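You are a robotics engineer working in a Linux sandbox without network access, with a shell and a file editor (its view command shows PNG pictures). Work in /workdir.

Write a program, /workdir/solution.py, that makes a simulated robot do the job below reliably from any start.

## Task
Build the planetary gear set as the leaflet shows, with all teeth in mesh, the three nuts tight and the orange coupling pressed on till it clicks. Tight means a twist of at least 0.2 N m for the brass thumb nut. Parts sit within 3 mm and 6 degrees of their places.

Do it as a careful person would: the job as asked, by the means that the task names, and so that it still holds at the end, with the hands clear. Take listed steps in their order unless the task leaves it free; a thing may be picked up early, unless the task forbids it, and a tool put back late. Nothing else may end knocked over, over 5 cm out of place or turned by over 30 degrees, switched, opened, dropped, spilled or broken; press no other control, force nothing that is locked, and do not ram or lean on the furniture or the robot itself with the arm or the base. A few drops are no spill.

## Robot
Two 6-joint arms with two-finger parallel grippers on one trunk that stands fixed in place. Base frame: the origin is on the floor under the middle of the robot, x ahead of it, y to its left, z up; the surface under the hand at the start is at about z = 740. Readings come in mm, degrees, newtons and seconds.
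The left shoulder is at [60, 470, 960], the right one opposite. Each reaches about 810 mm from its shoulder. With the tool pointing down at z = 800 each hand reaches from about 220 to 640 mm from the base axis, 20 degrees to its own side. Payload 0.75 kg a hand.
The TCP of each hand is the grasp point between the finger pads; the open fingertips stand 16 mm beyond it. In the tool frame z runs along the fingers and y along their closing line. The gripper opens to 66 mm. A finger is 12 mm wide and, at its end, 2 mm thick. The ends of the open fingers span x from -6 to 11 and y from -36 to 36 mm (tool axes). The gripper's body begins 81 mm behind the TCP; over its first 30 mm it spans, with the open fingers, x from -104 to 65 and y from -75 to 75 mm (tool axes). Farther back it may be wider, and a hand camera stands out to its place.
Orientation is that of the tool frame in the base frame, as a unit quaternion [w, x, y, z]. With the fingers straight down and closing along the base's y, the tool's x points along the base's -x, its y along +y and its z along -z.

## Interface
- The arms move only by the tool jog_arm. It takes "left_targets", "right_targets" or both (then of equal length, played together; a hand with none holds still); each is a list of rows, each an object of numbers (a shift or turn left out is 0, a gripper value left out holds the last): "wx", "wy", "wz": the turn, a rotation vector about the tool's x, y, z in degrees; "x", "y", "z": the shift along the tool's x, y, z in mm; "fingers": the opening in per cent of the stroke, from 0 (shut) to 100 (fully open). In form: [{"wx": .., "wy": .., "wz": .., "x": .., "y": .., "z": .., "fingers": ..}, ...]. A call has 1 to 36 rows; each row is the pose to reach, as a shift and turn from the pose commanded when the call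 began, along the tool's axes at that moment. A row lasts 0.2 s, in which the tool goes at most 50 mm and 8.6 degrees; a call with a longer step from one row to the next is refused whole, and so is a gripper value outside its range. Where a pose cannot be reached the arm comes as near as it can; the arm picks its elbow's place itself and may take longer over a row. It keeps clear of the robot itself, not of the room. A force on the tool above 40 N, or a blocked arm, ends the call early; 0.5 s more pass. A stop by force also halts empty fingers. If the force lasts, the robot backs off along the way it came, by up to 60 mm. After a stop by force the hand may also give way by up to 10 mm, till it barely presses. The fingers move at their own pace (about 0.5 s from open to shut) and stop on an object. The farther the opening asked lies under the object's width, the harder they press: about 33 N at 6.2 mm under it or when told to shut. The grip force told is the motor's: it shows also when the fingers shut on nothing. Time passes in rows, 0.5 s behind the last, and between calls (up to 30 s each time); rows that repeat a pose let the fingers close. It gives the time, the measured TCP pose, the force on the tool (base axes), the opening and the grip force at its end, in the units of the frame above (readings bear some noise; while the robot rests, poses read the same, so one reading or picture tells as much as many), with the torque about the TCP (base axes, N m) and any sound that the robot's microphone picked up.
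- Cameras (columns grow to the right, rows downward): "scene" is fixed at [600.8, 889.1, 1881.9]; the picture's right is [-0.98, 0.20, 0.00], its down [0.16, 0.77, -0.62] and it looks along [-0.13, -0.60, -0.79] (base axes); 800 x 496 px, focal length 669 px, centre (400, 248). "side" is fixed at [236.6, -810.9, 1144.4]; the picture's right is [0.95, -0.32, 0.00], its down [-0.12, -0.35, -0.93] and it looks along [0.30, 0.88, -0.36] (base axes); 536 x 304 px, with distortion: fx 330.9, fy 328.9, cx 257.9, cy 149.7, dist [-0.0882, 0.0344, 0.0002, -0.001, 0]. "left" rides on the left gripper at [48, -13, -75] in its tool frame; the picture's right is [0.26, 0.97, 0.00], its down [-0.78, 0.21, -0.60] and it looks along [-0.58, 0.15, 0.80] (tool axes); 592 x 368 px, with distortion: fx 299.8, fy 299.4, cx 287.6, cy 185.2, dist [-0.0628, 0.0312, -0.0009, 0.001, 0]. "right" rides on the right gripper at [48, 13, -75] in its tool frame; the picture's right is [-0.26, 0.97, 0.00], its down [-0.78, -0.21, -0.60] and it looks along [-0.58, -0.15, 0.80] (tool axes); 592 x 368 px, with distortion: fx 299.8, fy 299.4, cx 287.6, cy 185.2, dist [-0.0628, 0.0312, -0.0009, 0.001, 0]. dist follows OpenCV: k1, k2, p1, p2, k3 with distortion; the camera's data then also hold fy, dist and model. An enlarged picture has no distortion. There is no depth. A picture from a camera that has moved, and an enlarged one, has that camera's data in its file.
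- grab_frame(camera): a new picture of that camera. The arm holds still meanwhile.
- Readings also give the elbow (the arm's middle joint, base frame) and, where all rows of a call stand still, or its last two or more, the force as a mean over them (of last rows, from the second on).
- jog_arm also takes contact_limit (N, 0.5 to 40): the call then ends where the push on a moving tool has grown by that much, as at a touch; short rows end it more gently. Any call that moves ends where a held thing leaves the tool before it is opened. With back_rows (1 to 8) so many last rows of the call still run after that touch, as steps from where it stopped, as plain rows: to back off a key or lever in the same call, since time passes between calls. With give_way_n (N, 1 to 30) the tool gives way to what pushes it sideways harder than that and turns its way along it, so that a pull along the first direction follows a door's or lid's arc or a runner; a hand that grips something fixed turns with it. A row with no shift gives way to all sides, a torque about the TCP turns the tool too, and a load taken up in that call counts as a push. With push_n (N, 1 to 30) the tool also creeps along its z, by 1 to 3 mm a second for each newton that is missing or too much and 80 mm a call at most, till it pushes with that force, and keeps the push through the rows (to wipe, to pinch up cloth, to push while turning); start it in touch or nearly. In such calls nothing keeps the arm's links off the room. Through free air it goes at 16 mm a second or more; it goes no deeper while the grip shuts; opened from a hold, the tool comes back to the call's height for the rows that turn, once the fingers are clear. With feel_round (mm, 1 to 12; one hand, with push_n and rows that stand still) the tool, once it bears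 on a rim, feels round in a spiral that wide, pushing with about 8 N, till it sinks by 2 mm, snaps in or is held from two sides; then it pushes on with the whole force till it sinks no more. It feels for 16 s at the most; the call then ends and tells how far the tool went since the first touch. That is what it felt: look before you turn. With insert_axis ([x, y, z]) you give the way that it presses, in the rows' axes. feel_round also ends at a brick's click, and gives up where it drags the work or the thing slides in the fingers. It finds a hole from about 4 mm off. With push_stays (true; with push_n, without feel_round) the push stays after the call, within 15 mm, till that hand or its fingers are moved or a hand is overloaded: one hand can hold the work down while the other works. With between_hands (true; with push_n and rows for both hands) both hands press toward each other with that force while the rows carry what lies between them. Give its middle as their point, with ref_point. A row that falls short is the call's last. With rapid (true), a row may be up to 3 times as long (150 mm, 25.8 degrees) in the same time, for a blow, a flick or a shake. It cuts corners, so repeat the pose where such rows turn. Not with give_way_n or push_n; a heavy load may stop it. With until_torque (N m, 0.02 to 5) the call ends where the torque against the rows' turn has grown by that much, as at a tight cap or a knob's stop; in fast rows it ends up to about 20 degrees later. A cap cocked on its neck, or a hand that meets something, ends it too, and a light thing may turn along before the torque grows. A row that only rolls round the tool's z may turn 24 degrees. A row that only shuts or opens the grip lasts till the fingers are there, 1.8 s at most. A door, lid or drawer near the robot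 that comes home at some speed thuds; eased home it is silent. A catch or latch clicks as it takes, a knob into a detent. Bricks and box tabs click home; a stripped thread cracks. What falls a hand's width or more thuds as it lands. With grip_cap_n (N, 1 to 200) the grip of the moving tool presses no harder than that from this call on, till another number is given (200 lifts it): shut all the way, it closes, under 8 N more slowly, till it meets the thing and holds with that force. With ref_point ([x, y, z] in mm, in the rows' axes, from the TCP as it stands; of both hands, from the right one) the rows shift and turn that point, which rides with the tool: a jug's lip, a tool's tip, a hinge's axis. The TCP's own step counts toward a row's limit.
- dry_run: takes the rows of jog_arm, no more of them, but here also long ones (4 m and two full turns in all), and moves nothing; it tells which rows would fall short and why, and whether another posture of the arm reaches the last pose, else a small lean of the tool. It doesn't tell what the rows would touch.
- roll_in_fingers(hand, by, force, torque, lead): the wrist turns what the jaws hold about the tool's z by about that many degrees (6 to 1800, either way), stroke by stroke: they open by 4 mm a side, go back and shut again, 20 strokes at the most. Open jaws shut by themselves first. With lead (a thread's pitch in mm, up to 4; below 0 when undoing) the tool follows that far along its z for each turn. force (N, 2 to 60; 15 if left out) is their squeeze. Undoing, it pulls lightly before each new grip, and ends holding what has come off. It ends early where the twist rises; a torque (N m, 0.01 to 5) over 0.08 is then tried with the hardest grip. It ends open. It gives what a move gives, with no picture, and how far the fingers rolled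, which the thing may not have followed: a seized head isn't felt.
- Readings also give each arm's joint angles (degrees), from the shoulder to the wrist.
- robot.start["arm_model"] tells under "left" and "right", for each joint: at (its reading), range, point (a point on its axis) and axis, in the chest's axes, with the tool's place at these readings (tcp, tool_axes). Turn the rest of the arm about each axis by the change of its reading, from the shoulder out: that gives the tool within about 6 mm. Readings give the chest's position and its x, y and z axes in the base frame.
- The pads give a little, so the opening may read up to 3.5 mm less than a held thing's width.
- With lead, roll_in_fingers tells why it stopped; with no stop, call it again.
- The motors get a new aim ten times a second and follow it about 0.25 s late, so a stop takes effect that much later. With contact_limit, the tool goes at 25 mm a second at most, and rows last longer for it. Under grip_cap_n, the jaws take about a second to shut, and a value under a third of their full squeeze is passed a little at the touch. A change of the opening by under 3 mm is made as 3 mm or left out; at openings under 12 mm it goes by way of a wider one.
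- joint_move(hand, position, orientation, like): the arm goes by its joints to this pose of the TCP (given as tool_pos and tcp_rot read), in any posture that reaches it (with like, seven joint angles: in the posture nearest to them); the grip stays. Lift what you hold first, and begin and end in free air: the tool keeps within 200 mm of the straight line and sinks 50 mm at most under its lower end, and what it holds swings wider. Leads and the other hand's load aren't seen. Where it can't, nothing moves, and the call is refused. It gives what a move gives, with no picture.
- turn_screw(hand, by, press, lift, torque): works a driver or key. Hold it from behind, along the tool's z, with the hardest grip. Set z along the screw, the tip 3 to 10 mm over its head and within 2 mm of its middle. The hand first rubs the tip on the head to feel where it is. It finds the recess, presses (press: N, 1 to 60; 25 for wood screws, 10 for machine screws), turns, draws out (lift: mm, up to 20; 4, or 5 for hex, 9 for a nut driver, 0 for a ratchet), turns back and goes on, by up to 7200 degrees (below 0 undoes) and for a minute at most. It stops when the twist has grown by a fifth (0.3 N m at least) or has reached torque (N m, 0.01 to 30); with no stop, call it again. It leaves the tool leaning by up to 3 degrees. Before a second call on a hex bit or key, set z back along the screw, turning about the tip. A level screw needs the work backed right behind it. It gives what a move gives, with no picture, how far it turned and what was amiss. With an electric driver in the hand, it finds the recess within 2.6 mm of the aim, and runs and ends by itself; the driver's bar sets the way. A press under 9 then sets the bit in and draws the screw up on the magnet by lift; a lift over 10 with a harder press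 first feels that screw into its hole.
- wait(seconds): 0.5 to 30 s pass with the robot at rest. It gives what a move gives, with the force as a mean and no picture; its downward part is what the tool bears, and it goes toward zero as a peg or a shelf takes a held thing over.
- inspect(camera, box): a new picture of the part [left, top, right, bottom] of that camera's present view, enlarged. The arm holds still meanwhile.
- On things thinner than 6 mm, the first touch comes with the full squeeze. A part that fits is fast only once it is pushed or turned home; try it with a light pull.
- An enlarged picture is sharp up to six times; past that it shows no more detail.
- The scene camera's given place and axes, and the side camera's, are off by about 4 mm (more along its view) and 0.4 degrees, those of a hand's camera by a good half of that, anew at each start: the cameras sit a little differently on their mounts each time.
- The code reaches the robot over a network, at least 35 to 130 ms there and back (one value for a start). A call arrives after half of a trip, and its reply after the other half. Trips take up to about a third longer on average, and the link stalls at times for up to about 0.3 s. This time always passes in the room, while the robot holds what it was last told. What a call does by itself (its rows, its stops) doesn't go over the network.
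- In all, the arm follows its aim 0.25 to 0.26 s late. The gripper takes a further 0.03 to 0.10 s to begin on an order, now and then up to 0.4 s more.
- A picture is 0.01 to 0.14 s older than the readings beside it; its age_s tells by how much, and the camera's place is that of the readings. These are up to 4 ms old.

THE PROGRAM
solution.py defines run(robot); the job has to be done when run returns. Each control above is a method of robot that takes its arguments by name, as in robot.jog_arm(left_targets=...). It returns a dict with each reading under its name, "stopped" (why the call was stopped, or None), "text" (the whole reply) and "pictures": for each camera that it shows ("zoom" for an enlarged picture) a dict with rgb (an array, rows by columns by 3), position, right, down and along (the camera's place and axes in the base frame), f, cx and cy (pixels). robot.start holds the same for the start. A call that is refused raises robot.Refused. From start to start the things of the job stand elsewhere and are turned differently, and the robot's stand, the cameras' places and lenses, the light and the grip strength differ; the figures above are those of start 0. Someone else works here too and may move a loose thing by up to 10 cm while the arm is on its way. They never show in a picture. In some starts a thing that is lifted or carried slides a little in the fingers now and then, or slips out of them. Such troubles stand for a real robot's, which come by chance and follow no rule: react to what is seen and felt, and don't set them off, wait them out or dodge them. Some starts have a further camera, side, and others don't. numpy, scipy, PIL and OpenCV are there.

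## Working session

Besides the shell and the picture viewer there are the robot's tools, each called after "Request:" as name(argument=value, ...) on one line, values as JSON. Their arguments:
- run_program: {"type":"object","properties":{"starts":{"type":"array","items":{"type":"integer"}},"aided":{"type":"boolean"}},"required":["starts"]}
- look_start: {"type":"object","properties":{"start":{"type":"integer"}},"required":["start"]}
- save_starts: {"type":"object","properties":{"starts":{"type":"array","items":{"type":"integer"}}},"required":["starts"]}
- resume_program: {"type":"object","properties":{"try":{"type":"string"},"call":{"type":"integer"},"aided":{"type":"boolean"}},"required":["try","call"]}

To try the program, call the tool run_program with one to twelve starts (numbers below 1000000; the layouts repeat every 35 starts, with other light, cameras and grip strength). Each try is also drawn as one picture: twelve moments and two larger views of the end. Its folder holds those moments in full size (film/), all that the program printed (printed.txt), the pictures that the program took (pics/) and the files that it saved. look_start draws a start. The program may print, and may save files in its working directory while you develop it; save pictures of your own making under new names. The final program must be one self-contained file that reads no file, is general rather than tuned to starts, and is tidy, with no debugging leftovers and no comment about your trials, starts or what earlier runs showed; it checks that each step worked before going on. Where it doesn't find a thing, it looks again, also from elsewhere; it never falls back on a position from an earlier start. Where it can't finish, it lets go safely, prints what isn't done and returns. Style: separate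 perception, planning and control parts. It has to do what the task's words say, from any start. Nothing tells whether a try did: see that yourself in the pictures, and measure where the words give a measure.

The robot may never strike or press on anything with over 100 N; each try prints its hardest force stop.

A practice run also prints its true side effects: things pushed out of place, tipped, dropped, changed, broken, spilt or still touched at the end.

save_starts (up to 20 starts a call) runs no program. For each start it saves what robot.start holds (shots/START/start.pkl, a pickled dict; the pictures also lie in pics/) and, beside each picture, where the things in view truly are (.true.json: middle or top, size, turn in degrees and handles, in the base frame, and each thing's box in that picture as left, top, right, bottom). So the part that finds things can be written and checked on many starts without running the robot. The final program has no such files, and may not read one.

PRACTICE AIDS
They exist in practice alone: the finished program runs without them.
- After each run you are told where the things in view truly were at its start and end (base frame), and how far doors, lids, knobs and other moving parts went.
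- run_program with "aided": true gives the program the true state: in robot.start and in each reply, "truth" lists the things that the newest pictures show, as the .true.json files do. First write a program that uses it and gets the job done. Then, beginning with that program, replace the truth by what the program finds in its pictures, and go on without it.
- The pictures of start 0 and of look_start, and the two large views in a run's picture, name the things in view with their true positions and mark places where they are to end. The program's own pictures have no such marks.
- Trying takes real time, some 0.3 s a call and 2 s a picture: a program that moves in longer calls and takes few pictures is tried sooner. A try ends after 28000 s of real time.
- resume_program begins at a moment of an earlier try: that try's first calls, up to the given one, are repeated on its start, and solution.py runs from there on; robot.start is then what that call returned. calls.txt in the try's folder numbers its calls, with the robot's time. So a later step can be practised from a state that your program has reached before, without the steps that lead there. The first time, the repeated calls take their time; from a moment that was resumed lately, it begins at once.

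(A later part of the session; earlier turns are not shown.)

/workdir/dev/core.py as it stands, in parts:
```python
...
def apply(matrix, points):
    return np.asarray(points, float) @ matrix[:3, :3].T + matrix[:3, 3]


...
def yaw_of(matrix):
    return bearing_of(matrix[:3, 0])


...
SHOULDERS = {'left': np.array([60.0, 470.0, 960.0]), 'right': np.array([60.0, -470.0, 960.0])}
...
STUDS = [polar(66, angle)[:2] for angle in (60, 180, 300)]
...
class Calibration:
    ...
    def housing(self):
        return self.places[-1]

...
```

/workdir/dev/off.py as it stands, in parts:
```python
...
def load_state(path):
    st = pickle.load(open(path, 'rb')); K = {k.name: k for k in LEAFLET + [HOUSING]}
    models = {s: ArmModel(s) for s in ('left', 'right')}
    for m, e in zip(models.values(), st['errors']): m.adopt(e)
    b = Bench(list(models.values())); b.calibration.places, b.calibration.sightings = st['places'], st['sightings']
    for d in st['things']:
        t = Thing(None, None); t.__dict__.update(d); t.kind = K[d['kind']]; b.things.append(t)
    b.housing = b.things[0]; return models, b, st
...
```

```bash
cd /workdir; cat src/j_arm.py dev/h_common.py dev/h_phys.py
```

```text
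# ======================================================================== control

class Arm:
    """One arm with its gripper and camera. It is told true poses, and makes up for the joints' sag and friction."""

    STIFFNESS = np.array([1.05, 4.0, 4.0, 1.0, 2.5, 0.5])        # of the joints, in N m a degree

    def __init__(self, robot, side):
        self.robot, self.side = robot, side
        start = robot.start['pictures'][side]
        self.lens = float(start['f']), np.array([start['cx'], start['cy']]), np.array(start['rgb'].shape[1::-1])
        self.model = ArmModel(side)
        self.extra_sag, self.extra_friction = np.zeros(6), np.zeros(6)
        self.note(robot.start)
        self.lose_track()

    def read_pose(self, reply):
        w, x, y, z = reply[self.side + '_tcp_rot']
        return pose(Rotation.from_quat([x, y, z, w]).as_matrix(), reply[self.side + '_tool_pos'])

    def note(self, reply):
        self.reply, self.joints = reply, solve_joints(self.side, self.read_pose(reply))
        self.width, self.force = reply[self.side + '_gripper_width'], np.array(reply[self.side + '_wrist_force'])

    @property
    def tool(self):
        return self.model.tool(self.joints)

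    def droop(self, joints):
        """How far each joint sags from its command, and how far friction makes it trail."""
        _, points, _ = chain(self.side, joints)
        elbow, wrist = (points[[2, 4]] - points[0]) @ polar(1, joints[0])
        load = (9.2 * elbow + 12.5 * wrist) / 1000
        sag = np.array([0, 0.139 * load + 0.06, 0.35, 0, 0, 0]) + self.extra_sag
        friction = np.array([0.12, 0.315 + 0.062 * abs(load), 0.3, 0.1, 0.25, 0.15]) + self.extra_friction
        return sag, np.maximum(friction, 0.03)

    def lose_track(self, stopped=False):
        """Guesses the commanded pose after a call that changed it by itself."""
        sag = 0 if stopped else self.droop(self.joints)[0]
        self.command, self.aim, self.tracked = chain(self.side, self.joints - sag)[0], self.joints, False

    def anchor(self):
        """In free air: tells the commanded pose outright, so that it is known again."""
        if not self.tracked:
            x, y, z, w = Rotation.from_matrix(self.command[:3, :3]).as_quat()
            try:
                self.note(self.robot.joint_move(hand=self.side, position=self.command[:3, 3].tolist(),
                                                orientation=[float(w), float(x), float(y), float(z)]))
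                self.tracked = True
            except self.robot.Refused:
                pass

    def send(self, commands, opening=None, **options):
        """Plays commanded poses as rows; gives the reason if the call was stopped."""
        steps = []
        for command in commands:
            steps += between(steps[-1] if steps else self.command, command, 48, 8.3)
        for first in range(0, len(steps), 36):
            rows = [dict(zip(('x', 'y', 'z', 'wx', 'wy', 'wz'), pose_twist(inverse(self.command) @ step).tolist()))
                    for step in steps[first:first + 36]]
            if opening is not None:
                rows[0]['fingers'] = float(np.clip(100 * opening / STROKE, 0, 100))
            self.note(self.robot.jog_arm(**{self.side + '_targets': rows}, **options))
            self.command = steps[first:first + 36][-1]
            if self.reply['stopped']:
                self.lose_track(stopped=True)
                return self.reply['stopped']
        return None

    def lead_for(self, joints, force):
        """How far the joints' commands must lead for the fingertips to push with this force."""
        tool, points, axes = chain(self.side, joints)
        return np.cross(axes, apply(tool, Gripper.PINCH) - points) @ force / 1000 / self.STIFFNESS

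    def follow(self, path, free=True, forces=None, **options):
        """Takes the tool along true poses, a row each, pushing with the given forces if any.

        Moves in free air teach the arm its sag and friction.
        """
        sag, friction = self.droop(self.joints)
        last = self.joints
        way = np.clip((solve_joints(self.side, self.command) + sag - last) / friction, -1, 1)
        commands = []
        for tool, force in zip(path, itertools.repeat(np.zeros(3)) if forces is None else forces):
            goal = self.model.joints_for(tool)
            (sag, friction), lead = self.droop(goal), self.lead_for(goal, force)
            way, last = np.clip(way + (goal - last) / 0.04, -1, 1), goal
            commands.append(chain(self.side, goal - sag + lead + np.clip(way + lead / 0.07, -1, 1) * friction)[0])
        stopped = self.send(commands, **options)
        if free and forces is None and not stopped:
            miss = (self.joints - last) * (np.abs(way) > 0.99)
            scatter = np.clip(miss, -0.3, 0.3)
            self.extra_sag = np.clip(self.extra_sag + 0.3 * scatter + 0.8 * (miss - scatter), -4, 4)
            self.extra_friction = np.clip(self.extra_friction - 0.08 * scatter * way, -0.4, 0.5)
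        return stopped

    def glide(self, goal, step=12.0, **options):
        """Moves straight to a pose, slowing down toward its end."""
        start = self.tool
        near = between(goal, start, min(step, 4.0), 1.5)[0]
        return self.follow(between(start, near, step) + between(near, goal, 2.0, 0.8), **options)

    def swing(self, goal, **options):
        """Goes to a pose by the joints, easing in and out."""
        start, end = self.joints, self.model.joints_for(goal)
        count = math.ceil(np.max(np.abs(end - start) / [3, 3, 4, 5, 5, 5])) + 2
        shares = 0.5 - 0.5 * np.cos(np.pi * np.arange(1, count + 1) / count)
        return self.follow([self.model.tool(start + (end - start) * share) for share in shares], **options)

    def grip(self, opening, **options):
        """Moves the fingers alone."""
        return self.send([self.command], opening, **options)

    def look(self, points=None, margin=0.1):
        """A picture from the hand's camera, enlarged round the given points."""
        focal, centre, size = self.lens
        low, high = np.zeros(2), size
        if points is not None:
            seen = apply(inverse(self.tool @ self.model.mount), points)
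            pixels = np.clip(seen[:, :2] / np.maximum(seen[:, 2:], 1) * focal + centre, 0, size)
            low, high = pixels.min(0), pixels.max(0)
        box = size * np.clip(np.max((high - low) / size) * (1 + 2 * margin), 1 / 6, 1)
        corner = np.clip((low + high - box) / 2, 0, size - box)
        reply = self.robot.inspect(camera=self.side, box=[int(v) for v in np.r_[corner, corner + box]])
        picture = Picture(reply['pictures']['zoom'], self.model, self.width)
        self.joints = picture.joints
        return picture


import pickle, time, os
class Rec:
    def __init__(s, robot, n=0): s.r = robot; s.n = n; s.start = robot.start if 'left' in robot.start.get('pictures', {}) and 'right' in robot.start['pictures'] else pickle.load(open('/workdir/shots/0/start.pkl', 'rb')); s.Refused = robot.Refused
    def __getattr__(s, k):
        if k.startswith('__') or k == 'r': raise AttributeError(k)
        f = getattr(s.r, k)
        def g(**kw):
            s.n += 1
            return f(**kw)
        return g

def viewpoint(arm, point, distance, lean=0, swing=0, roll=0, bank=0):
    heading = bearing_of(point - SHOULDERS[arm.side])
    for extra in range(0, 70, 4):
        for k in (1, 0.7, 0.4):
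            R = about_z(heading + swing * k) @ about_x(bank) @ about_y(-(lean + extra)) @ DOWN @ about_z(roll)
            eye = point - R @ unit([-0.36, 0, 0.93]) * distance
            T = pose(R, eye - R @ MOUNTS[arm.side][:3, 3])
            if arm.model.reaches(T) and arm.model.joints_for(T)[2] > 26: return T
def ball(p, r): return np.array(p) + r * np.vstack([np.eye(3), -np.eye(3)])

CATCH = {'sun gear shaft': (16,), 'carrier top': (55, 7.7), 'housing cover': (40, 29), 'small bearing': (28, 17, 4.4)}
class Job:
    def __init__(s, robot):
        s.robot = robot; s.arms = {k: Arm(robot, k) for k in ('left', 'right')}; s.bench = Bench([a.model for a in s.arms.values()]); s.k = 0
        s.hold = None; s.held = None; s.parked = set()
    def snap(s, tag, pic, *items):
        im = None
        for (shape, placed, hid), col in zip(items, ((255, 0, 255), (0, 255, 255), (255, 255, 0))): im = draw(pic, shape, placed, im, col, hid)
        im = pic.rgb[:, :, ::-1].copy() if im is None else im
        cv2.putText(im, f'{s.robot.n} {tag}', (4, 14), 0, 0.5, (0, 0, 255), 1); cv2.imwrite(f'd{s.robot.n:03d}.jpg', im)
    def save(s, name):
        r = s.robot; s.n = r.n; s.robot = None
        for a in s.arms.values(): a.robot = None
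        kinds = {id(k): k.name for k in LEAFLET + [HOUSING]}
        for t in s.bench.things: t.kind = t.kind.name
        import types
        st = dict(n=s.n, parked=s.parked, hold=s.hold, held=s.bench.things.index(s.held) if s.held else None, extra=getattr(s,'extra',None), things=[t.__dict__ for t in s.bench.things], arms={k: {n: v for n, v in a.__dict__.items() if n != 'model'} for k, a in s.arms.items()},
                  errors=[a.model.errors for a in s.arms.values()], places=s.bench.calibration.places, sightings=s.bench.calibration.sightings)
        pickle.dump(st, open(f'{name}.pkl', 'wb'))
        K = {k.name: k for k in LEAFLET + [HOUSING]}
        for t in s.bench.things: t.kind = K[t.kind]
        s.robot = r
        for a in s.arms.values(): a.robot = r
        print('saved', name, 'call', s.n, 't', s.arms['left'].reply['t'])
    def load(s, path):
        st = pickle.load(open(path, 'rb')); K = {k.name: k for k in LEAFLET + [HOUSING]}; s.robot.n = st['n']; s.parked = st['parked']
        for (k, a), e in zip(s.arms.items(), st['errors']): a.__dict__.update(st['arms'][k]); a.robot = s.robot; a.model.adopt(e)
        s.bench.calibration.places, s.bench.calibration.sightings = st['places'], st['sightings']
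        for d in st['things']:
            t = Thing(None, None); t.__dict__.update(d); t.kind = K[d['kind']]; s.bench.things.append(t)
        s.bench.housing = s.bench.things[0]; s.hold = st.get('hold'); s.held = None if st.get('held') is None else s.bench.things[st['held']]; s.extra = st.get('extra')
    def travel(s, arm, goal, **kw):
        for o in s.arms.values():
            if o is not arm and o.side not in s.parked: s.park(o)
        s.parked.discard(arm.side)
        load = np.array([[0, 0, TIP + 3.]]) if s.held is None else np.vstack([[0, 0, TIP + 3.], apply(s.hold, s.held.kind.bounds)])
        return arm.follow(route(arm.model, arm.tool, goal, s.bench.obstacles(s.held), load), **kw)
    def park(s, arm):
        sg = 1 if arm.side == 'left' else -1
        arm.follow(route(arm.model, arm.tool, pose(leaning(-10 * sg, 0), SHOULDERS[arm.side] + polar(270, -10 * sg, 20)), s.bench.obstacles(), np.array([[0, 0, TIP + 3.]])), opening=STROKE); s.parked.add(arm.side)
    def calibrate(s, a):
        b = s.bench; cal = b.calibration; s.parked.discard(a.side)
        for i, (d, lean, sw, roll, bank) in enumerate([(280, 0, 0, 0, 0), (260, 20, 35, 30, 0), (260, 10, -35, -30, 0), (230, 0, 0, 50, -15), (230, 0, 0, -50, 15), (250, 35, 0, 0, 0)]):
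            H = cal.housing; a.swing(viewpoint(a, H[:3, 3] + [0, 0, 50], d, lean, sw, roll, bank))
            pic = a.look(ball(H[:3, 3] + [0, 0, 45], 95), 0.15 if i < 2 else 0.05)
            f = pic.search(HOUSING.shape, [H @ pose(about_z(x)) for x in ((-4, 0, 4) if i < 2 else (0,))], 35 if i < 2 else 10, (20, 20, 20, 5, 5, 10))
            f = pic.refine(HOUSING.shape, f.pose, looseness((20, 20, 20, 5, 5, 10)), reaches=(5, 4, 3, 2, 1.5, 1, .5, .3))
            if f.score > 0.4: cal.add(a.model, pic.joints, inverse(pic.camera) @ f.pose, f.information)
            else: print('calib miss', f.score)
        b.housing.pose = cal.housing
    def drag(s, arm, target):
        b = s.bench; H = b.housing; pull = bearing_of(target - H.position[:2]); best = None
        for lean in LEANS:
            for g in grasps(arm.model, HOUSING, H.pose, lean, 70, 14, b.obstacles(H)):
                c = g.cost + lean / 8 + (wrap(g.heading + 90 * g.side - pull, 180) / 25) ** 2
                if best is None or c < best[0]: best = (c, g)
        g = best[1]; print('drag', g, 'pull', pull)
        s.travel(arm, shifted(grasp_pose(HOUSING, H.pose, *g[1:]), UP * 70), opening=24)
        pic = arm.look(H.bounds); f = b.see_assembly(pic); T = grasp_pose(HOUSING, H.pose, *g[1:])
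        arm.glide(T); print('err', (arm.tool - T)[:3, 3]); print(arm.grip(0), arm.width, arm.force)
        start = arm.tool; hold = inverse(start) @ H.pose; shift = np.r_[target - H.position[:2], 0]; way = unit(shift); lead = np.zeros(6)
        for i in range(40):
            done = (arm.tool - start)[:3, 3] @ way; left = np.linalg.norm(shift) - done
            if left < 4: break
            aim = arm.model.joints_for(shifted(start, way * (done + min(left, 14))))
            goal = chain(arm.side, aim - arm.droop(aim)[0] + lead)[0]
            st = arm.send(between(arm.command, goal, 7, 2))
            e = pose_twist(inverse(pose(position=arm.tool[:3, 3])) @ arm.tool @ inverse(start) @ pose(position=start[:3, 3]))
            print(i, 'done %.1f' % done, (arm.tool - start)[:3, 3], turn_vector(arm.tool[:3, :3] @ start[:3, :3].T), arm.force, lead, st)
            if st: lead[:] = 0; continue
            lead += 0.6 * (aim - arm.joints)
        arm.follow(between(arm.tool, arm.tool) * 3, free=False); arm.grip(22); H.pose = arm.tool @ hold
        arm.glide(shifted(arm.tool, UP * 70)); arm.anchor()
        b.calibration.housing_moved(H.pose); H.pose = b.calibration.housing
        for sw in (25, -25):
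            arm.swing(viewpoint(arm, H.position + [0, 0, 50], 250, 0, sw), opening=STROKE); pic = arm.look(H.bounds, 0.15)
            f = pic.search(HOUSING.shape, [H.pose @ pose(about_z(x)) for x in range(-15, 16, 3)], 20, (20, 20, 1, .3, .3, 10))
            b.calibration.add(arm.model, pic.joints, inverse(pic.camera) @ f.pose, f.information); H.pose = b.calibration.housing; print('housing', f.score, H.position, yaw_of(H.pose))
    def pick(s, thing, move):
        arm, g, kind, b = move.arm, move.grasp, thing.kind, s.bench
        above = 25 + kind.height - kind.grip[1]
        s.travel(arm, within_reach(arm.model, shifted(grasp_pose(kind, thing.pose, *g[1:]), UP * max(above, 45))), opening=STROKE)
        pic = arm.look(np.vstack([thing.bounds, ball(thing.position, 30)]), 0.15); f = b.see_loose(pic, thing, 25); s.snap('pick %.2f' % f.score, pic, (kind.shape, f.pose, ()))
        print(' found %.2f' % f.score, f.pose[:3, 3] - thing.position)
        if f.score < 0.5:
            s.travel(arm, viewpoint(arm, thing.position, 300)); pic = arm.look(ball(thing.position, 140), 0)
            f = pic.search(kind.shape, [upright(thing.position, y) for y in range(0, kind.period or 1, 4)], 120, b.ON_TABLE, keep=8); print(' refound %.2f' % f.score, f.pose[:3, 3]); thing.pose = f.pose
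            return False
        thing.pose = f.pose
        T = grasp_pose(kind, thing.pose, *g[1:])
        arm.follow(between(arm.tool, shifted(T, UP * (above - 12)), 8) * 1, opening=min(STROKE, kind.grip[0] + 12))
        arm.glide(T, 8); e0 = (arm.tool - T)[:3, 3]
        if np.linalg.norm(e0) > 1.6: arm.follow([T] * 2)
        e = (arm.tool - T)[:3, 3]; T = arm.tool; s.sag0 = arm.extra_sag.copy(); arm.grip(0); print(' grasp err', e0, e, 'width', arm.width, 'F', arm.reply[arm.side + '_grip_force'], 'moved', (arm.tool - T)[:3, 3])
        s.hold = inverse(T) @ thing.pose; s.held = thing; s.hold[1, 3] -= apply(s.hold, [0, 0, kind.grip[1]])[1] if not g.side else 0
        st = arm.glide(within_reach(arm.model, shifted(T, UP * 35)), 8); s.see_held(arm); print(' lifted', st, arm.width, arm.force); return True
    def see_held(s, arm):
        t = s.held; t.pose = arm.tool @ s.hold; pic = arm.look(t.bounds, 0.15); f = s.bench.see_held(pic, t, s.hold)
        new = inverse(pic.tool) @ f.pose; print('  held %.2f n%d' % (f.score, f.count), pose_twist(inverse(s.hold) @ new)); s.snap('held %.2f' % f.score, pic, (t.kind.shape, f.pose, ()))
        if f.score > 0.3: s.hold = new
        t.pose = pic.tool @ s.hold
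    def slot(s, thing, goal):
        slot, base = min(s.bench.slots(thing.kind), key=lambda x: np.linalg.norm(x[0][:3, 3] - goal[:3, 3]))
        k = thing.kind; yaw = yaw_of(goal) + (wrap(yaw_of(slot) - yaw_of(goal), k.period) if k.period else 0)
        return pose(aligning(UP, s.bench.housing.pose[:3, 2]) @ about_z(yaw), slot[:3, 3])
    def see_all(s, arm, goal):
        b = s.bench; t = s.held; t.pose = arm.tool @ s.hold
        pic = arm.look(); f = b.see_assembly(pic); t.pose = pic.tool @ s.hold
        s.snap('asm %.2f' % f.score, pic, *[(x.kind.shape, x.pose, b.hiders(x, near=x.position)) for x in [b.housing] + b.mounted(CARRIER) + [t]])
        goal = s.slot(t, goal); e = pose_twist(inverse(goal) @ t.pose); return goal, e, f
    def align(s, arm, goal, height):
        t = s.held; k = t.kind
        for i in range(5):
            goal, e, f = s.see_all(arm, goal); print('  align %.2f' % f.score, e)
            if not k.period: goal = goal @ upright([0, 0, 0], e[5])
            if np.linalg.norm(e[:2]) < 0.7 + 0.07 * i and np.abs(e[3:5]).max() < 0.8 and (abs(e[5]) < 0.6 or not k.period): break
            arm.follow(between(arm.tool, shifted(goal, UP * max(height - 1.5, min(e[2] - 1, height + 2))) @ inverse(s.hold), 1.5, 0.7) * 1)
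        return goal
    def err(s, arm, goal): return pose_twist(inverse(goal) @ arm.tool @ s.hold)
    def insert(s, arm, goal):
        t = s.held; k = t.kind; b = s.bench
        s.travel(arm, shifted(goal, UP * (k.stops[0] + 6)) @ inverse(s.hold)); s.see_held(arm)
        goal = s.align(arm, goal, k.stops[0]); s.extra = goal; s.save('above_' + k.name.replace(' ', '_'))
        return s.lower(arm, goal)
    def lower(s, arm, goal):
        t = s.held; k = t.kind
        for catch in CATCH[k.name]:
            if s.err(arm, goal)[2] > catch + 12:
                arm.glide(shifted(goal, UP * (catch + 6)) @ inverse(s.hold), 4, free=False); goal = s.align(arm, goal, catch + 5)
            low = max(catch - 6, -3)
            st = arm.follow(between(arm.tool, shifted(goal, UP * low) @ inverse(s.hold), 2, 1), free=False); e = s.err(arm, goal); print('  catch', catch, st, e, arm.force)
            for i, (amp, F) in enumerate(((1.5, 4), (3.0, 6), (3.0, 9))):
                h = e[2]
                if h < max(catch - 4.5, 1.5): break
                if k is SUN:
                    up = shifted(goal, UP * (catch + 3)); goal = goal @ upright([0, 0, 0], (12, -6, -12)[i]); up2 = shifted(goal, UP * (catch + 3))
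                    path = between(arm.tool @ s.hold, up, 2) + between(up, up2, 2, 4) + between(up2, shifted(goal, UP * low), 2)
                    st = arm.follow([p @ inverse(s.hold) for p in path], free=False); e = s.err(arm, goal); print('  again', st, e, arm.force); continue
                path = [goal @ upright(polar(amp * min(1, j / 3, (16 - j) / 3), j * 45, h)) for j in range(0, 17)]
                st = arm.follow([p @ inverse(s.hold) for p in path], forces=[-UP * F * min(1, (j + 1) / 2) for j in range(len(path))]); e = s.err(arm, goal); print('  work', amp, F, st, e, arm.force)
                s.see_held(arm); e = s.err(arm, goal)
            if e[2] > max(catch - 4.5, 1.5): return goal, e
        while e[2] > 1.5:
            h = e[2]; st = arm.follow(between(arm.tool, shifted(goal, UP * max(h - 12, -3)) @ inverse(s.hold), 2, 1), free=False); e = s.err(arm, goal); print('  down', st, e, arm.force)
            if e[2] > h - 2: break
        s.see_held(arm); goal, e, f = s.see_all(arm, goal); print('  home', e)
        return goal, e
    def release(s, arm, goal):
        t = s.held; k = t.kind; b = s.bench
        arm.follow([arm.tool] * 2, free=False); arm.grip(k.grip[0] + 6); s.held = None; print('  sag', arm.extra_sag, getattr(s, 'sag0', 0)); arm.extra_sag = getattr(s, 'sag0', arm.extra_sag)
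        arm.follow(between(arm.tool, within_reach(arm.model, shifted(arm.tool, UP * (k.height - k.grip[1] + 25))), 5), free=False); arm.anchor()
        arm.follow(between(arm.tool, within_reach(arm.model, shifted(arm.tool, UP * 40)), 14), opening=STROKE)
        pic = arm.look(b.housing.bounds); b.see_assembly(pic, learn=True); goal = s.slot(t, goal)
        pic = arm.look(apply(goal, k.bounds), 0.3); b.see_assembly(pic); goal = s.slot(t, goal); f = b.see_mounted(pic, t, goal); t.pose = f.pose; t.mounted = True
        print('  seated %.2f' % f.score, pose_twist(inverse(goal) @ f.pose), 'z', (inverse(b.housing.pose) @ f.pose)[2, 3]); s.snap('seated', pic, (k.shape, f.pose, b.hiders(t)))
    def mount(s, kind):
        b = s.bench; t0 = time.time(); goals = [g for g, _ in b.slots(kind)]
        moves = [(plan_move(s.arms.values(), t, goals, kind.stops[0] + 5, b.obstacles(t)), t) for t in b.loose(kind)]
        move, t = min((m for m in moves if m[0]), key=lambda m: m[0].cost); print(kind.name, move.arm.side, 'cost %.1f' % move.cost, np.array(move.grasp), 'plan %.1fs' % (time.time() - t0))
        if not s.pick(t, move): return s.mount(kind)
        goal, e = s.insert(move.arm, move.goal); return move.arm, goal, e

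def setup(j):
    b = j.bench; b.calibration.housing_moved(upright(np.array([489, 44, 740]) + polar(4, -92), -92))
    b.housing = Thing(HOUSING, b.calibration.housing); b.housing.mounted = True; b.things = [b.housing]
    for k, x, y, yaw in [(LARGE_BEARING, 433, 238, 0), (CARRIER, 478, 451, 177), (PIN, 438, 359, 0), (PIN, 544, 177, 0), (PIN, 672, 361, 0), (BUSH, 373, 366, 0), (BUSH, 492, 284, 0), (BUSH, 478, 377, 0),
        (PLANET, 405, 316, 0), (PLANET, 298, 398, 0), (PLANET, 326, -8, 0), (RING, 526, -139, 6), (SUN, 279, 336, 0), (CARRIER_TOP, 601, -301, 168), (COVER, 313, -168, -86), (SMALL_BEARING, 509, -256, 0),
        (NUT, 281, 250, 0), (NUT, 328, 40, 0), (NUT, 252, -30, 0), (COUPLING, 295, -342, 0)]: b.things.append(Thing(k, upright([x, y, 740], yaw)))
    for a in j.arms.values(): a.anchor(); j.park(a)
    for a in (j.arms['right'], j.arms['left']):
        j.calibrate(a)
        if a.side == 'right': j.park(a)
```

```bash
cd /workdir; cat dev/r4.py dev/r5.py dev/off.py dev/tools.py dev/sheet.py; cat runs/027_start0/printed.txt | tail -50
```

```text
def run(robot):
    rng = np.random.default_rng(1); out = []
    a = Arm(robot, 'left'); a.anchor()
    for P in ([335, 130, 900], [560, 540, 900]):
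        T = pose(leaning(bearing_of(np.array(P) - SHOULDERS['left']), 0), P); a.swing(T, opening=0)
        a.glide(shifted(T, UP * -125), 20); C = a.command
        a.send(between(C, shifted(C, UP * -40), 4)); C = a.command
        seq = [(0, 0, z) for z in (8, 14, 8, 0, -8, -14, -8, 0)] + [(x, 0, -6) for x in (6, 12, 0, -6, -12, 0)] + [(0, y, -6) for y in (6, 12, 0, -6, -12, 0)]
        for d in seq:
            G = shifted(C, np.array(d)); st = a.send(between(a.command, G, 4) + [G] * 2); r = a.reply
            out.append((solve_joints('left', G), a.joints, r['left_wrist_force'], r['left_torque']))
            if st: print('stopped', st); break
        a.glide(T, 20)
    pickle.dump(out, open('k.pkl', 'wb'))
def setup_truth(j, robot):
    b = j.bench; T = robot.start['truth']; K = {k.name: k for k in LEAFLET}
    h = [t for t in T if t['name'] == 'gear housing'][0]
    b.calibration.housing_moved(upright(np.array([*h['centre'][:2], 740]) + polar(4, h['yaw']), h['yaw']))
    b.housing = Thing(HOUSING, b.calibration.housing); b.housing.mounted = True; b.things = [b.housing]
    for t in T:
        if t['name'] in K: b.things.append(Thing(K[t['name']], upright([*t['centre'][:2], 740], t['yaw'])))
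def run(robot):
    j = Job(Rec(robot)); setup_truth(j, robot); b = j.bench
    for a in j.arms.values(): a.anchor(); j.park(a)
    arm = j.arms['right']; j.calibrate(arm)
    k = COVER if b.loose(COVER) and int(robot.start['truth'][0]['centre'][0]) % 2 else RING; t = b.loose(k)[0]
    j.travel(arm, viewpoint(arm, t.position, 300), opening=STROKE); pic = arm.look(ball(t.position, 160), 0)
    f = pic.search(k.shape, [upright(t.position, y) for y in range(0, 120, 4)], 120, b.ON_TABLE, keep=8); t.pose = f.pose
    for attempt in range(3):
        g = grasps(arm.model, k, t.pose, 30, 40, 12, b.obstacles(t))[0]
        if j.pick(t, Move(0, arm, g, None)): break
    print(k.name); arm.glide(shifted(arm.tool, UP * (930 - arm.tool[2, 3])))
    def at(r, lean, z=900): return pose(leaning(20, lean), SHOULDERS['right'] + polar(r, 20, z - 960))
    def load(q):
        _, p, _ = chain('right', q); T = chain('right', q)[0]; u = polar(1, q[0]); return (p[2] - p[0]) @ u, (p[4] - p[0]) @ u, (T[:3, 3] - p[0]) @ u
    for lean, rs in ((30, (450, 540, 570)), (0, (470, 500, 520, 540, 555, 570, 585)), (30, (590, 610, 625, 640, 655, 670))) if int(robot.start['truth'][0]['centre'][1]) % 2 else ((30, (450, 540, 570, 590, 610, 625, 640, 655, 670)),):
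        for r in rs:
            st = arm.follow(between(arm.tool, at(r, lean), 12, 3), free=False); c = solve_joints('right', arm.command)
            arm.send([chain('right', c + [0, 0.7 * i, 0, 0, 0, 0])[0] for i in (1, 2)]); dn = arm.joints[1] - c[1] - 1.4; q = arm.joints.copy()
            st = st or arm.send([chain('right', c - [0, 0.7 * i, 0, 0, 0, 0])[0] for i in range(-1, 5)]); e, w, tc = load(q)
            print(lean, r, 'e %.0f w %.0f t %.0f L %.2f' % (e, w, tc, (9.2 * e + 12.5 * w) / 1000), 'down %.2f up %.2f moved %.2f' % (dn, arm.joints[1] - c[1] + 2.8, q[1] - arm.joints[1]), arm.force, (st or '')[:20])
            if st or q[1] - arm.joints[1] < 0.3: return
import sys, json, pickle, glob
sys.path.insert(0,'/workdir/dev')
from lib import *
from PIL import Image
def load_pic(path, model, opening=66):
    d = json.load(open(path[:-4] + '.json')); d['rgb'] = np.array(Image.open(path).convert('RGB')); return Picture(d, model, opening)
def load_state(path):
    st = pickle.load(open(path, 'rb')); K = {k.name: k for k in LEAFLET + [HOUSING]}
    models = {s: ArmModel(s) for s in ('left', 'right')}
    for m, e in zip(models.values(), st['errors']): m.adopt(e)
    b = Bench(list(models.values())); b.calibration.places, b.calibration.sightings = st['places'], st['sightings']
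    for d in st['things']:
        t = Thing(None, None); t.__dict__.update(d); t.kind = K[d['kind']]; b.things.append(t)
    b.housing = b.things[0]; return models, b, st
def rectify(pic, frame, z, half=60, res=8):
    g = np.arange(-half, half, 1 / res); X, Y = np.meshgrid(g, -g)
    P = apply(frame, np.dstack([X, Y, X * 0 + z])); return cv2.remap(pic.rgb[:, :, ::-1], pic.pixels(P).astype(np.float32), None, cv2.INTER_CUBIC)


np.set_printoptions(linewidth=200, suppress=True, precision=2)
def draw(picture, shape, placed, image=None, colour=(255, 0, 255), hiders=()):
    image = picture.rgb[:, :, ::-1].copy() if image is None else image
    _, pixels, normals, seen = picture.outline(shape, placed, hiders)
    for p in pixels[seen & picture.inside(pixels)]:
        cv2.circle(image, tuple(np.round(p * 8).astype(int)), 7, colour, -1, cv2.LINE_AA, 3)
    return image
def tile(ims, cols, out, scale=1):
    h, w = ims[0].shape[:2]; h = int(h * scale); w = int(w * scale)
    L = [cv2.resize(i, (w, h), interpolation=cv2.INTER_AREA) for i in ims]
    while len(L) % cols: L.append(L[0] * 0)
    cv2.imwrite(out, np.vstack([np.hstack(L[i:i + cols]) for i in range(0, len(L), cols)]))
import sys, glob, cv2, numpy as np
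sys.path.insert(0,'/workdir/dev')
run=sys.argv[1]; cols=int(sys.argv[2]) if len(sys.argv)>2 else 3; sc=float(sys.argv[3]) if len(sys.argv)>3 else 0.8
fs=sorted(glob.glob(glob.glob(f'/workdir/runs/{run}*')[0]+'/d*.jpg'))
if len(sys.argv)>4: fs=[f for f in fs if int(sys.argv[4])<=int(f.split('/')[-1][1:-4].split('_')[0])<=int(sys.argv[5])]
ims=[cv2.imread(f) for f in fs]; h,w=ims[0].shape[:2]; h=int(h*sc); w=int(w*sc)
L=[cv2.resize(i,(w,h),interpolation=cv2.INTER_AREA) for i in ims]
while len(L)%cols: L.append(L[0]*0)
cv2.imwrite('/workdir/v/a.png',np.vstack([np.hstack(L[i:i+cols]) for i in range(0,len(L),cols)])); print(len(ims),ims[0].shape)
  align 0.53 [-0.63  0.72 14.77  0.36 -0.05  0.05]
  align 0.56 [-1.32 -0.75 14.23 -0.22  0.16 -0.34]
  align 0.54 [-1.11 -1.12 14.1  -0.12  0.21  0.28]
  align 0.54 [-1.54 -0.13 14.25 -0.05  0.27 -0.1 ]
  catch 7.7 None [ 1.27  0.67  0.25 -0.01 -0.22 -0.13] [ -7.9 -15.8   1.6]
  held 0.76 n82 [ 0.06 -0.05  0.14 -0.16  0.08  0.2 ]
  home [ 0.17  0.21  0.39 -0.15 -0.16  1.31]
  sag [ 0.17  0.24  0.47  0.04 -0.09 -0.01] [ 0.16  0.16  0.19 -0.3   0.03  0.15]
  seated 0.78 [-0.06 -0.18 -0.61 -0.02  0.47  0.47] z 71.17402948641279
saved carrier_top call 439 t 525.9
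housing cover left cost 4.6 [  0.   -68.37  30.     0.  ] plan 0.1s
 found 0.83 [-1.72 -0.12 -0.32]
 grasp err [-0.43 -1.02  2.08] [-0.45 -0.71 -0.22] width 45.8 F 32.9 moved [ 0.34  0.27 -0.37]
  held 0.75 n154 [ 0.84 -0.17  0.28 -0.09 -0.26 -0.34]
 lifted None 45.8 [ 12.2 -26.8 -17.4]
  held 0.78 n154 [ 0.82  0.27 -0.    0.58 -1.75 -0.15]
  align 0.00 [ 268.68 -113.3   -69.64   -0.63    1.22    5.72]
  align 0.00 [ 269.18 -113.4   -72.57   -0.51    0.9     5.5 ]
  align 0.00 [ 268.89 -113.24  -72.13   -0.44    0.66    5.25]
  align 0.00 [ 268.82 -113.7   -72.48   -0.39    0.48    5.  ]
  align 0.00 [ 269.03 -113.22  -72.45   -0.25    0.22    5.07]
saved above_housing_cover call 460 t 602.1
  catch 40 stopped in row 4 (left hand): the force on the tool passed its limit at 40 N (the readings are from after the stop); the commanded pose is now the measured one [ 267.03 -113.96  -72.49   -0.26    0.25    4.26] [ 3.2 -6.9 -0.3]
  catch 29 stopped in row 4 (left hand): the force on the tool passed its limit at 40 N (the readings are from after the stop); the commanded pose is now the measured one [ 266.89 -113.66  -72.52   -0.27    0.03    4.05] [ 2.1 -4.3 -0.2]
  held 0.79 n155 [-0.14 -0.02  0.08  0.03  0.15 -0.09]
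  home [ 266.93 -114.1   -72.39   -0.17    0.11    4.02]
  sag [ 0.07  1.66  0.49  0.   -0.07  0.  ] [ 0.06 -0.19  0.42 -0.04 -0.05  0.13]
  seated 0.00 [ 266.93 -114.1   -72.39   -0.17    0.11    4.02] z -0.38911991041163674
saved housing_cover call 471 t 611.3
small bearing right cost 5.7 [  1.82 -19.52  30.     0.  ] plan 0.1s
 found 0.86 [-0.83  0.83 -0.4 ]
 grasp err [-0.25 -0.39 -0.79] [-0.25 -0.39 -0.79] width 33.3 F 33.8 moved [-0.01 -0.51 -0.78]
  held 0.88 n161 [ 0.14  0.34  0.36  0.08 -0.11 -0.03]
 lifted None 33.3 [ 6.2  5.  -6.6]
  held 0.88 n162 [-0.12  0.04 -0.01 -0.01  0.05  0.01]
  align 0.62 [ 0.25  1.94 37.94 -0.12 -0.11  0.57]
  align 0.62 [ 0.76  1.76 37.42 -0.12 -0.18  0.58]
  align 0.69 [ 1.56  0.26 31.27  0.41  0.41  0.26]
  align 0.70 [-0.47  0.62 30.48  0.14  0.17  0.04]
saved above_small_bearing call 488 t 617.9
  catch 28 None [-1.53  0.46 22.89  0.25  0.55  0.  ] [-6.  -8.8  0.6]
  catch 17 None [-0.31  0.17 10.48  0.01  0.01  0.39] [3.3 5.9 2.4]
  catch 4.4 None [-0.27  0.05  1.75 -0.06 -0.25  0.12] [2.4 2.6 2.9]
  work 1.5 4 None [ -5.08   0.56 -13.93   0.58   1.55   0.08] [ 1.5  0.9 -1.2]
  held 0.84 n125 [ 0.37 -0.16  0.01 -1.14 -2.67  0.06]
  held 0.84 n125 [-0.01  0.01  0.01  0.    0.01  0.  ]
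  home [ -3.8    0.29 -13.76  -0.65  -1.1    0.2 ]
  sag [ 0.14  0.66  0.4  -0.23 -0.3   0.17] [ 0.14  0.49 -0.08 -0.69 -0.04  0.62]
  seated 0.32 [ -4.21   2.27 -14.34   2.06  -2.59   0.26] z 84.86421957770335
saved small_bearing call 501 t 617.9
```

View /workdir/v/leaflet.png

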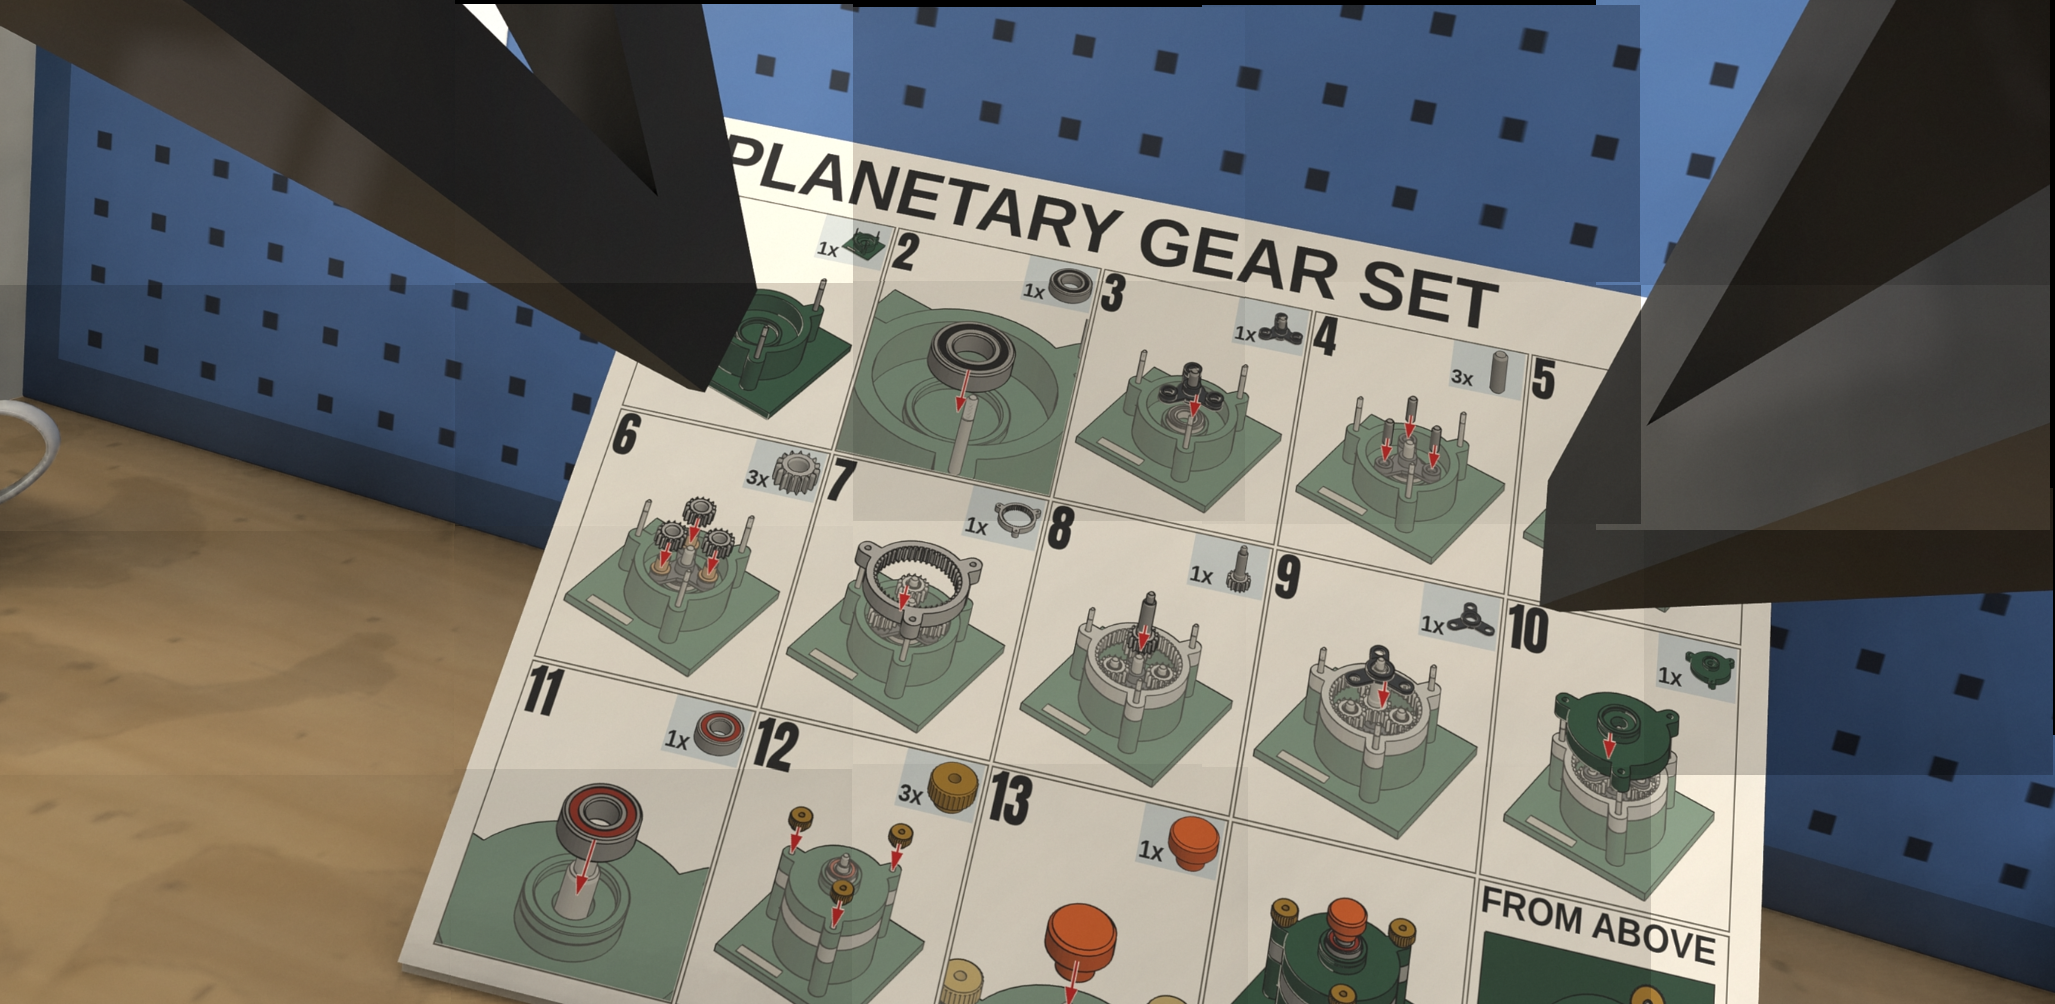

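View /workdir/start0/pics/000_scene.png

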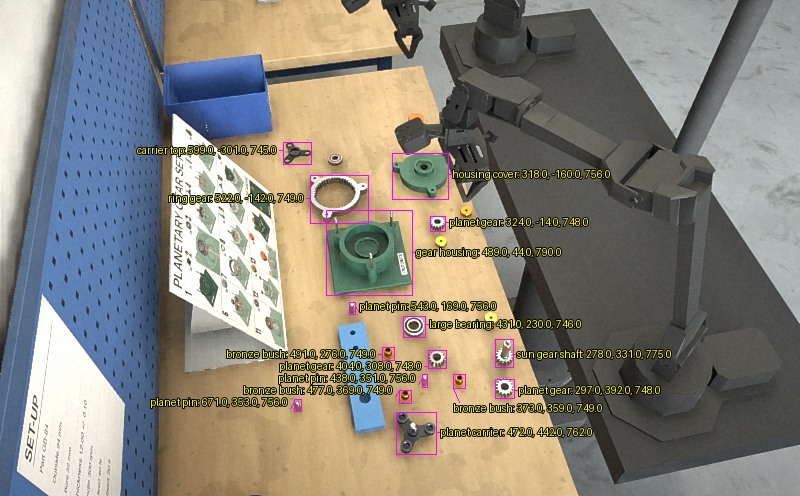

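```bash
cd /workdir; cat dev/r3.py; cat > dev/t.py <<'E'
from off import *
m,b,st=load_state('/workdir/runs/027_start0/carrier_top.pkl')
for t in b.things: print(t.kind.name,t.mounted,t.position,round(yaw_of(t.pose)), [round(np.linalg.norm((t.position-SHOULDERS[s])[:2])) for s in SHOULDERS])
print(st['parked'], st['n'])
for s in STUDS: p=apply(b.housing.pose,[*s,0]); print(p,[round(np.linalg.norm((p-SHOULDERS[s])[:2])) for s in SHOULDERS])
E
cd dev; OMP_NUM_THREADS=1 python t.py; tail -5 ../runs/027_start0/calls.txt; cat stats.py | head -40
```

```text
def run(robot):
    j = Job(Rec(robot)); j.load('/workdir/runs/015_start0/cal.pkl'); b = j.bench
    for k, side, lean in ((COVER, 'left', 30), (RING, 'right', 30)):
        arm = j.arms[side]; t = b.loose(k)[0]
        g = grasps(arm.model, k, t.pose, lean, 40, 12, b.obstacles(t))[0]
        for attempt in range(2):
            j.travel(arm, viewpoint(arm, t.position, 300), opening=STROKE); pic = arm.look(ball(t.position, 160), 0)
            f = pic.search(k.shape, [upright(t.position, y) for y in range(0, 120, 4)], 120, b.ON_TABLE, keep=8); print('found', f.score, f.pose[:3, 3]); t.pose = f.pose
        g = grasps(arm.model, k, t.pose, lean, 40, 12, b.obstacles(t))[0]; T = grasp_pose(k, t.pose, *g[1:])
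        j.travel(arm, shifted(T, UP * 45), opening=min(66, k.grip[0] + 16)); arm.glide(T, 8); arm.grip(0); print(k.name, arm.width, arm.joints)
        q0 = arm.joints.copy(); c0 = solve_joints(side, arm.command)
        for d2, d3 in [(-i * 0.6, -i * 0.1) for i in range(1, 13)] + [(-7.2, -1.2 + i) for i in (0.5, 1, 2, 3, 4)] + [(-7.2 - i, 2.8 + i * 2) for i in (1, 2, 4)] + [(-4, 1), (0, 0)]:
            c = c0 + [0, d2, d3, 0, -d2 - d3, 0]; st = arm.send(between(arm.command, chain(side, c)[0], 8))
            print(d2, d3, (st or '')[:20], 'z %.0f' % arm.tool[2, 3], 'e', (c - arm.joints)[[1, 2, 4]], arm.force)
            if st: break
        arm.glide(T, 8, free=False); arm.grip(STROKE); arm.glide(shifted(arm.tool, UP * 60)); arm.anchor()
gear housing True [429.91 105.57 740.08] -93 [519, 684]
large bearing True [430.02 105.92 770.66] 2 [519, 685]
planet carrier True [429.62 105.36 769.65] -28 [519, 684]
planet pin True [428.43 135.24 786.73] -38 [498, 709]
planet pin True [455.73  91.08 786.44] -10 [548, 687]
planet pin True [404.58  89.15 785.41] -51 [514, 657]
bronze bush True [404.65  88.78 792.86] -42 [514, 657]
bronze bush True [428.73 135.15 794.07] -34 [498, 709]
bronze bush True [455.54  90.52 793.52] -30 [548, 686]
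planet gear True [455.29  90.42 795.29] -19 [548, 686]
planet gear True [404.84  89.33 795.76] 15 [514, 657]
planet gear True [428.71 134.83 795.72] 35 [498, 708]
ring gear True [430.35 105.95 794.19] 27 [519, 685]
sun gear shaft True [429.82 106.15 795.03] -19 [519, 685]
carrier top True [429.3  105.37 811.27] -148 [519, 684]
housing cover False [ 313. -168.  740.] -86 [686, 394]
small bearing False [ 509. -256.  740.] 0 [854, 497]
thumb nut False [281. 250. 740.] 0 [312, 753]
thumb nut False [328.  40. 740.] 0 [507, 576]
thumb nut False [252. -30. 740.] 0 [536, 480]
orange coupling False [ 295. -342.  740.] 0 [845, 268]
{'left'} 439
[485.42  69.88 739.7 ] [584, 687]
[433.06 171.5  739.69] [478, 742]
[371.24  75.34 740.85] [503, 628]
497 653.0 s jog_arm
498 654.8 s jog_arm
499 656.0 s jog_arm
500 656.1 s inspect
501 656.3 s inspect
import json, collections, numpy as np
D=collections.defaultdict(list)
for i in range(35):
    T=json.load(open(f'shots/{i}/pics/000_scene.true.json'))['things']
    for t in T: D[t['name']].append(t['centre']+[t['yaw'],t['tilt']]+t['size'])
    if i<35: print(i,len(T),[ (t['centre'],t['yaw']) for t in T if t['name']=='gear housing'])
for k,v in D.items():
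    v=np.array(v); print(k,len(v),v.min(0),v.max(0))
```

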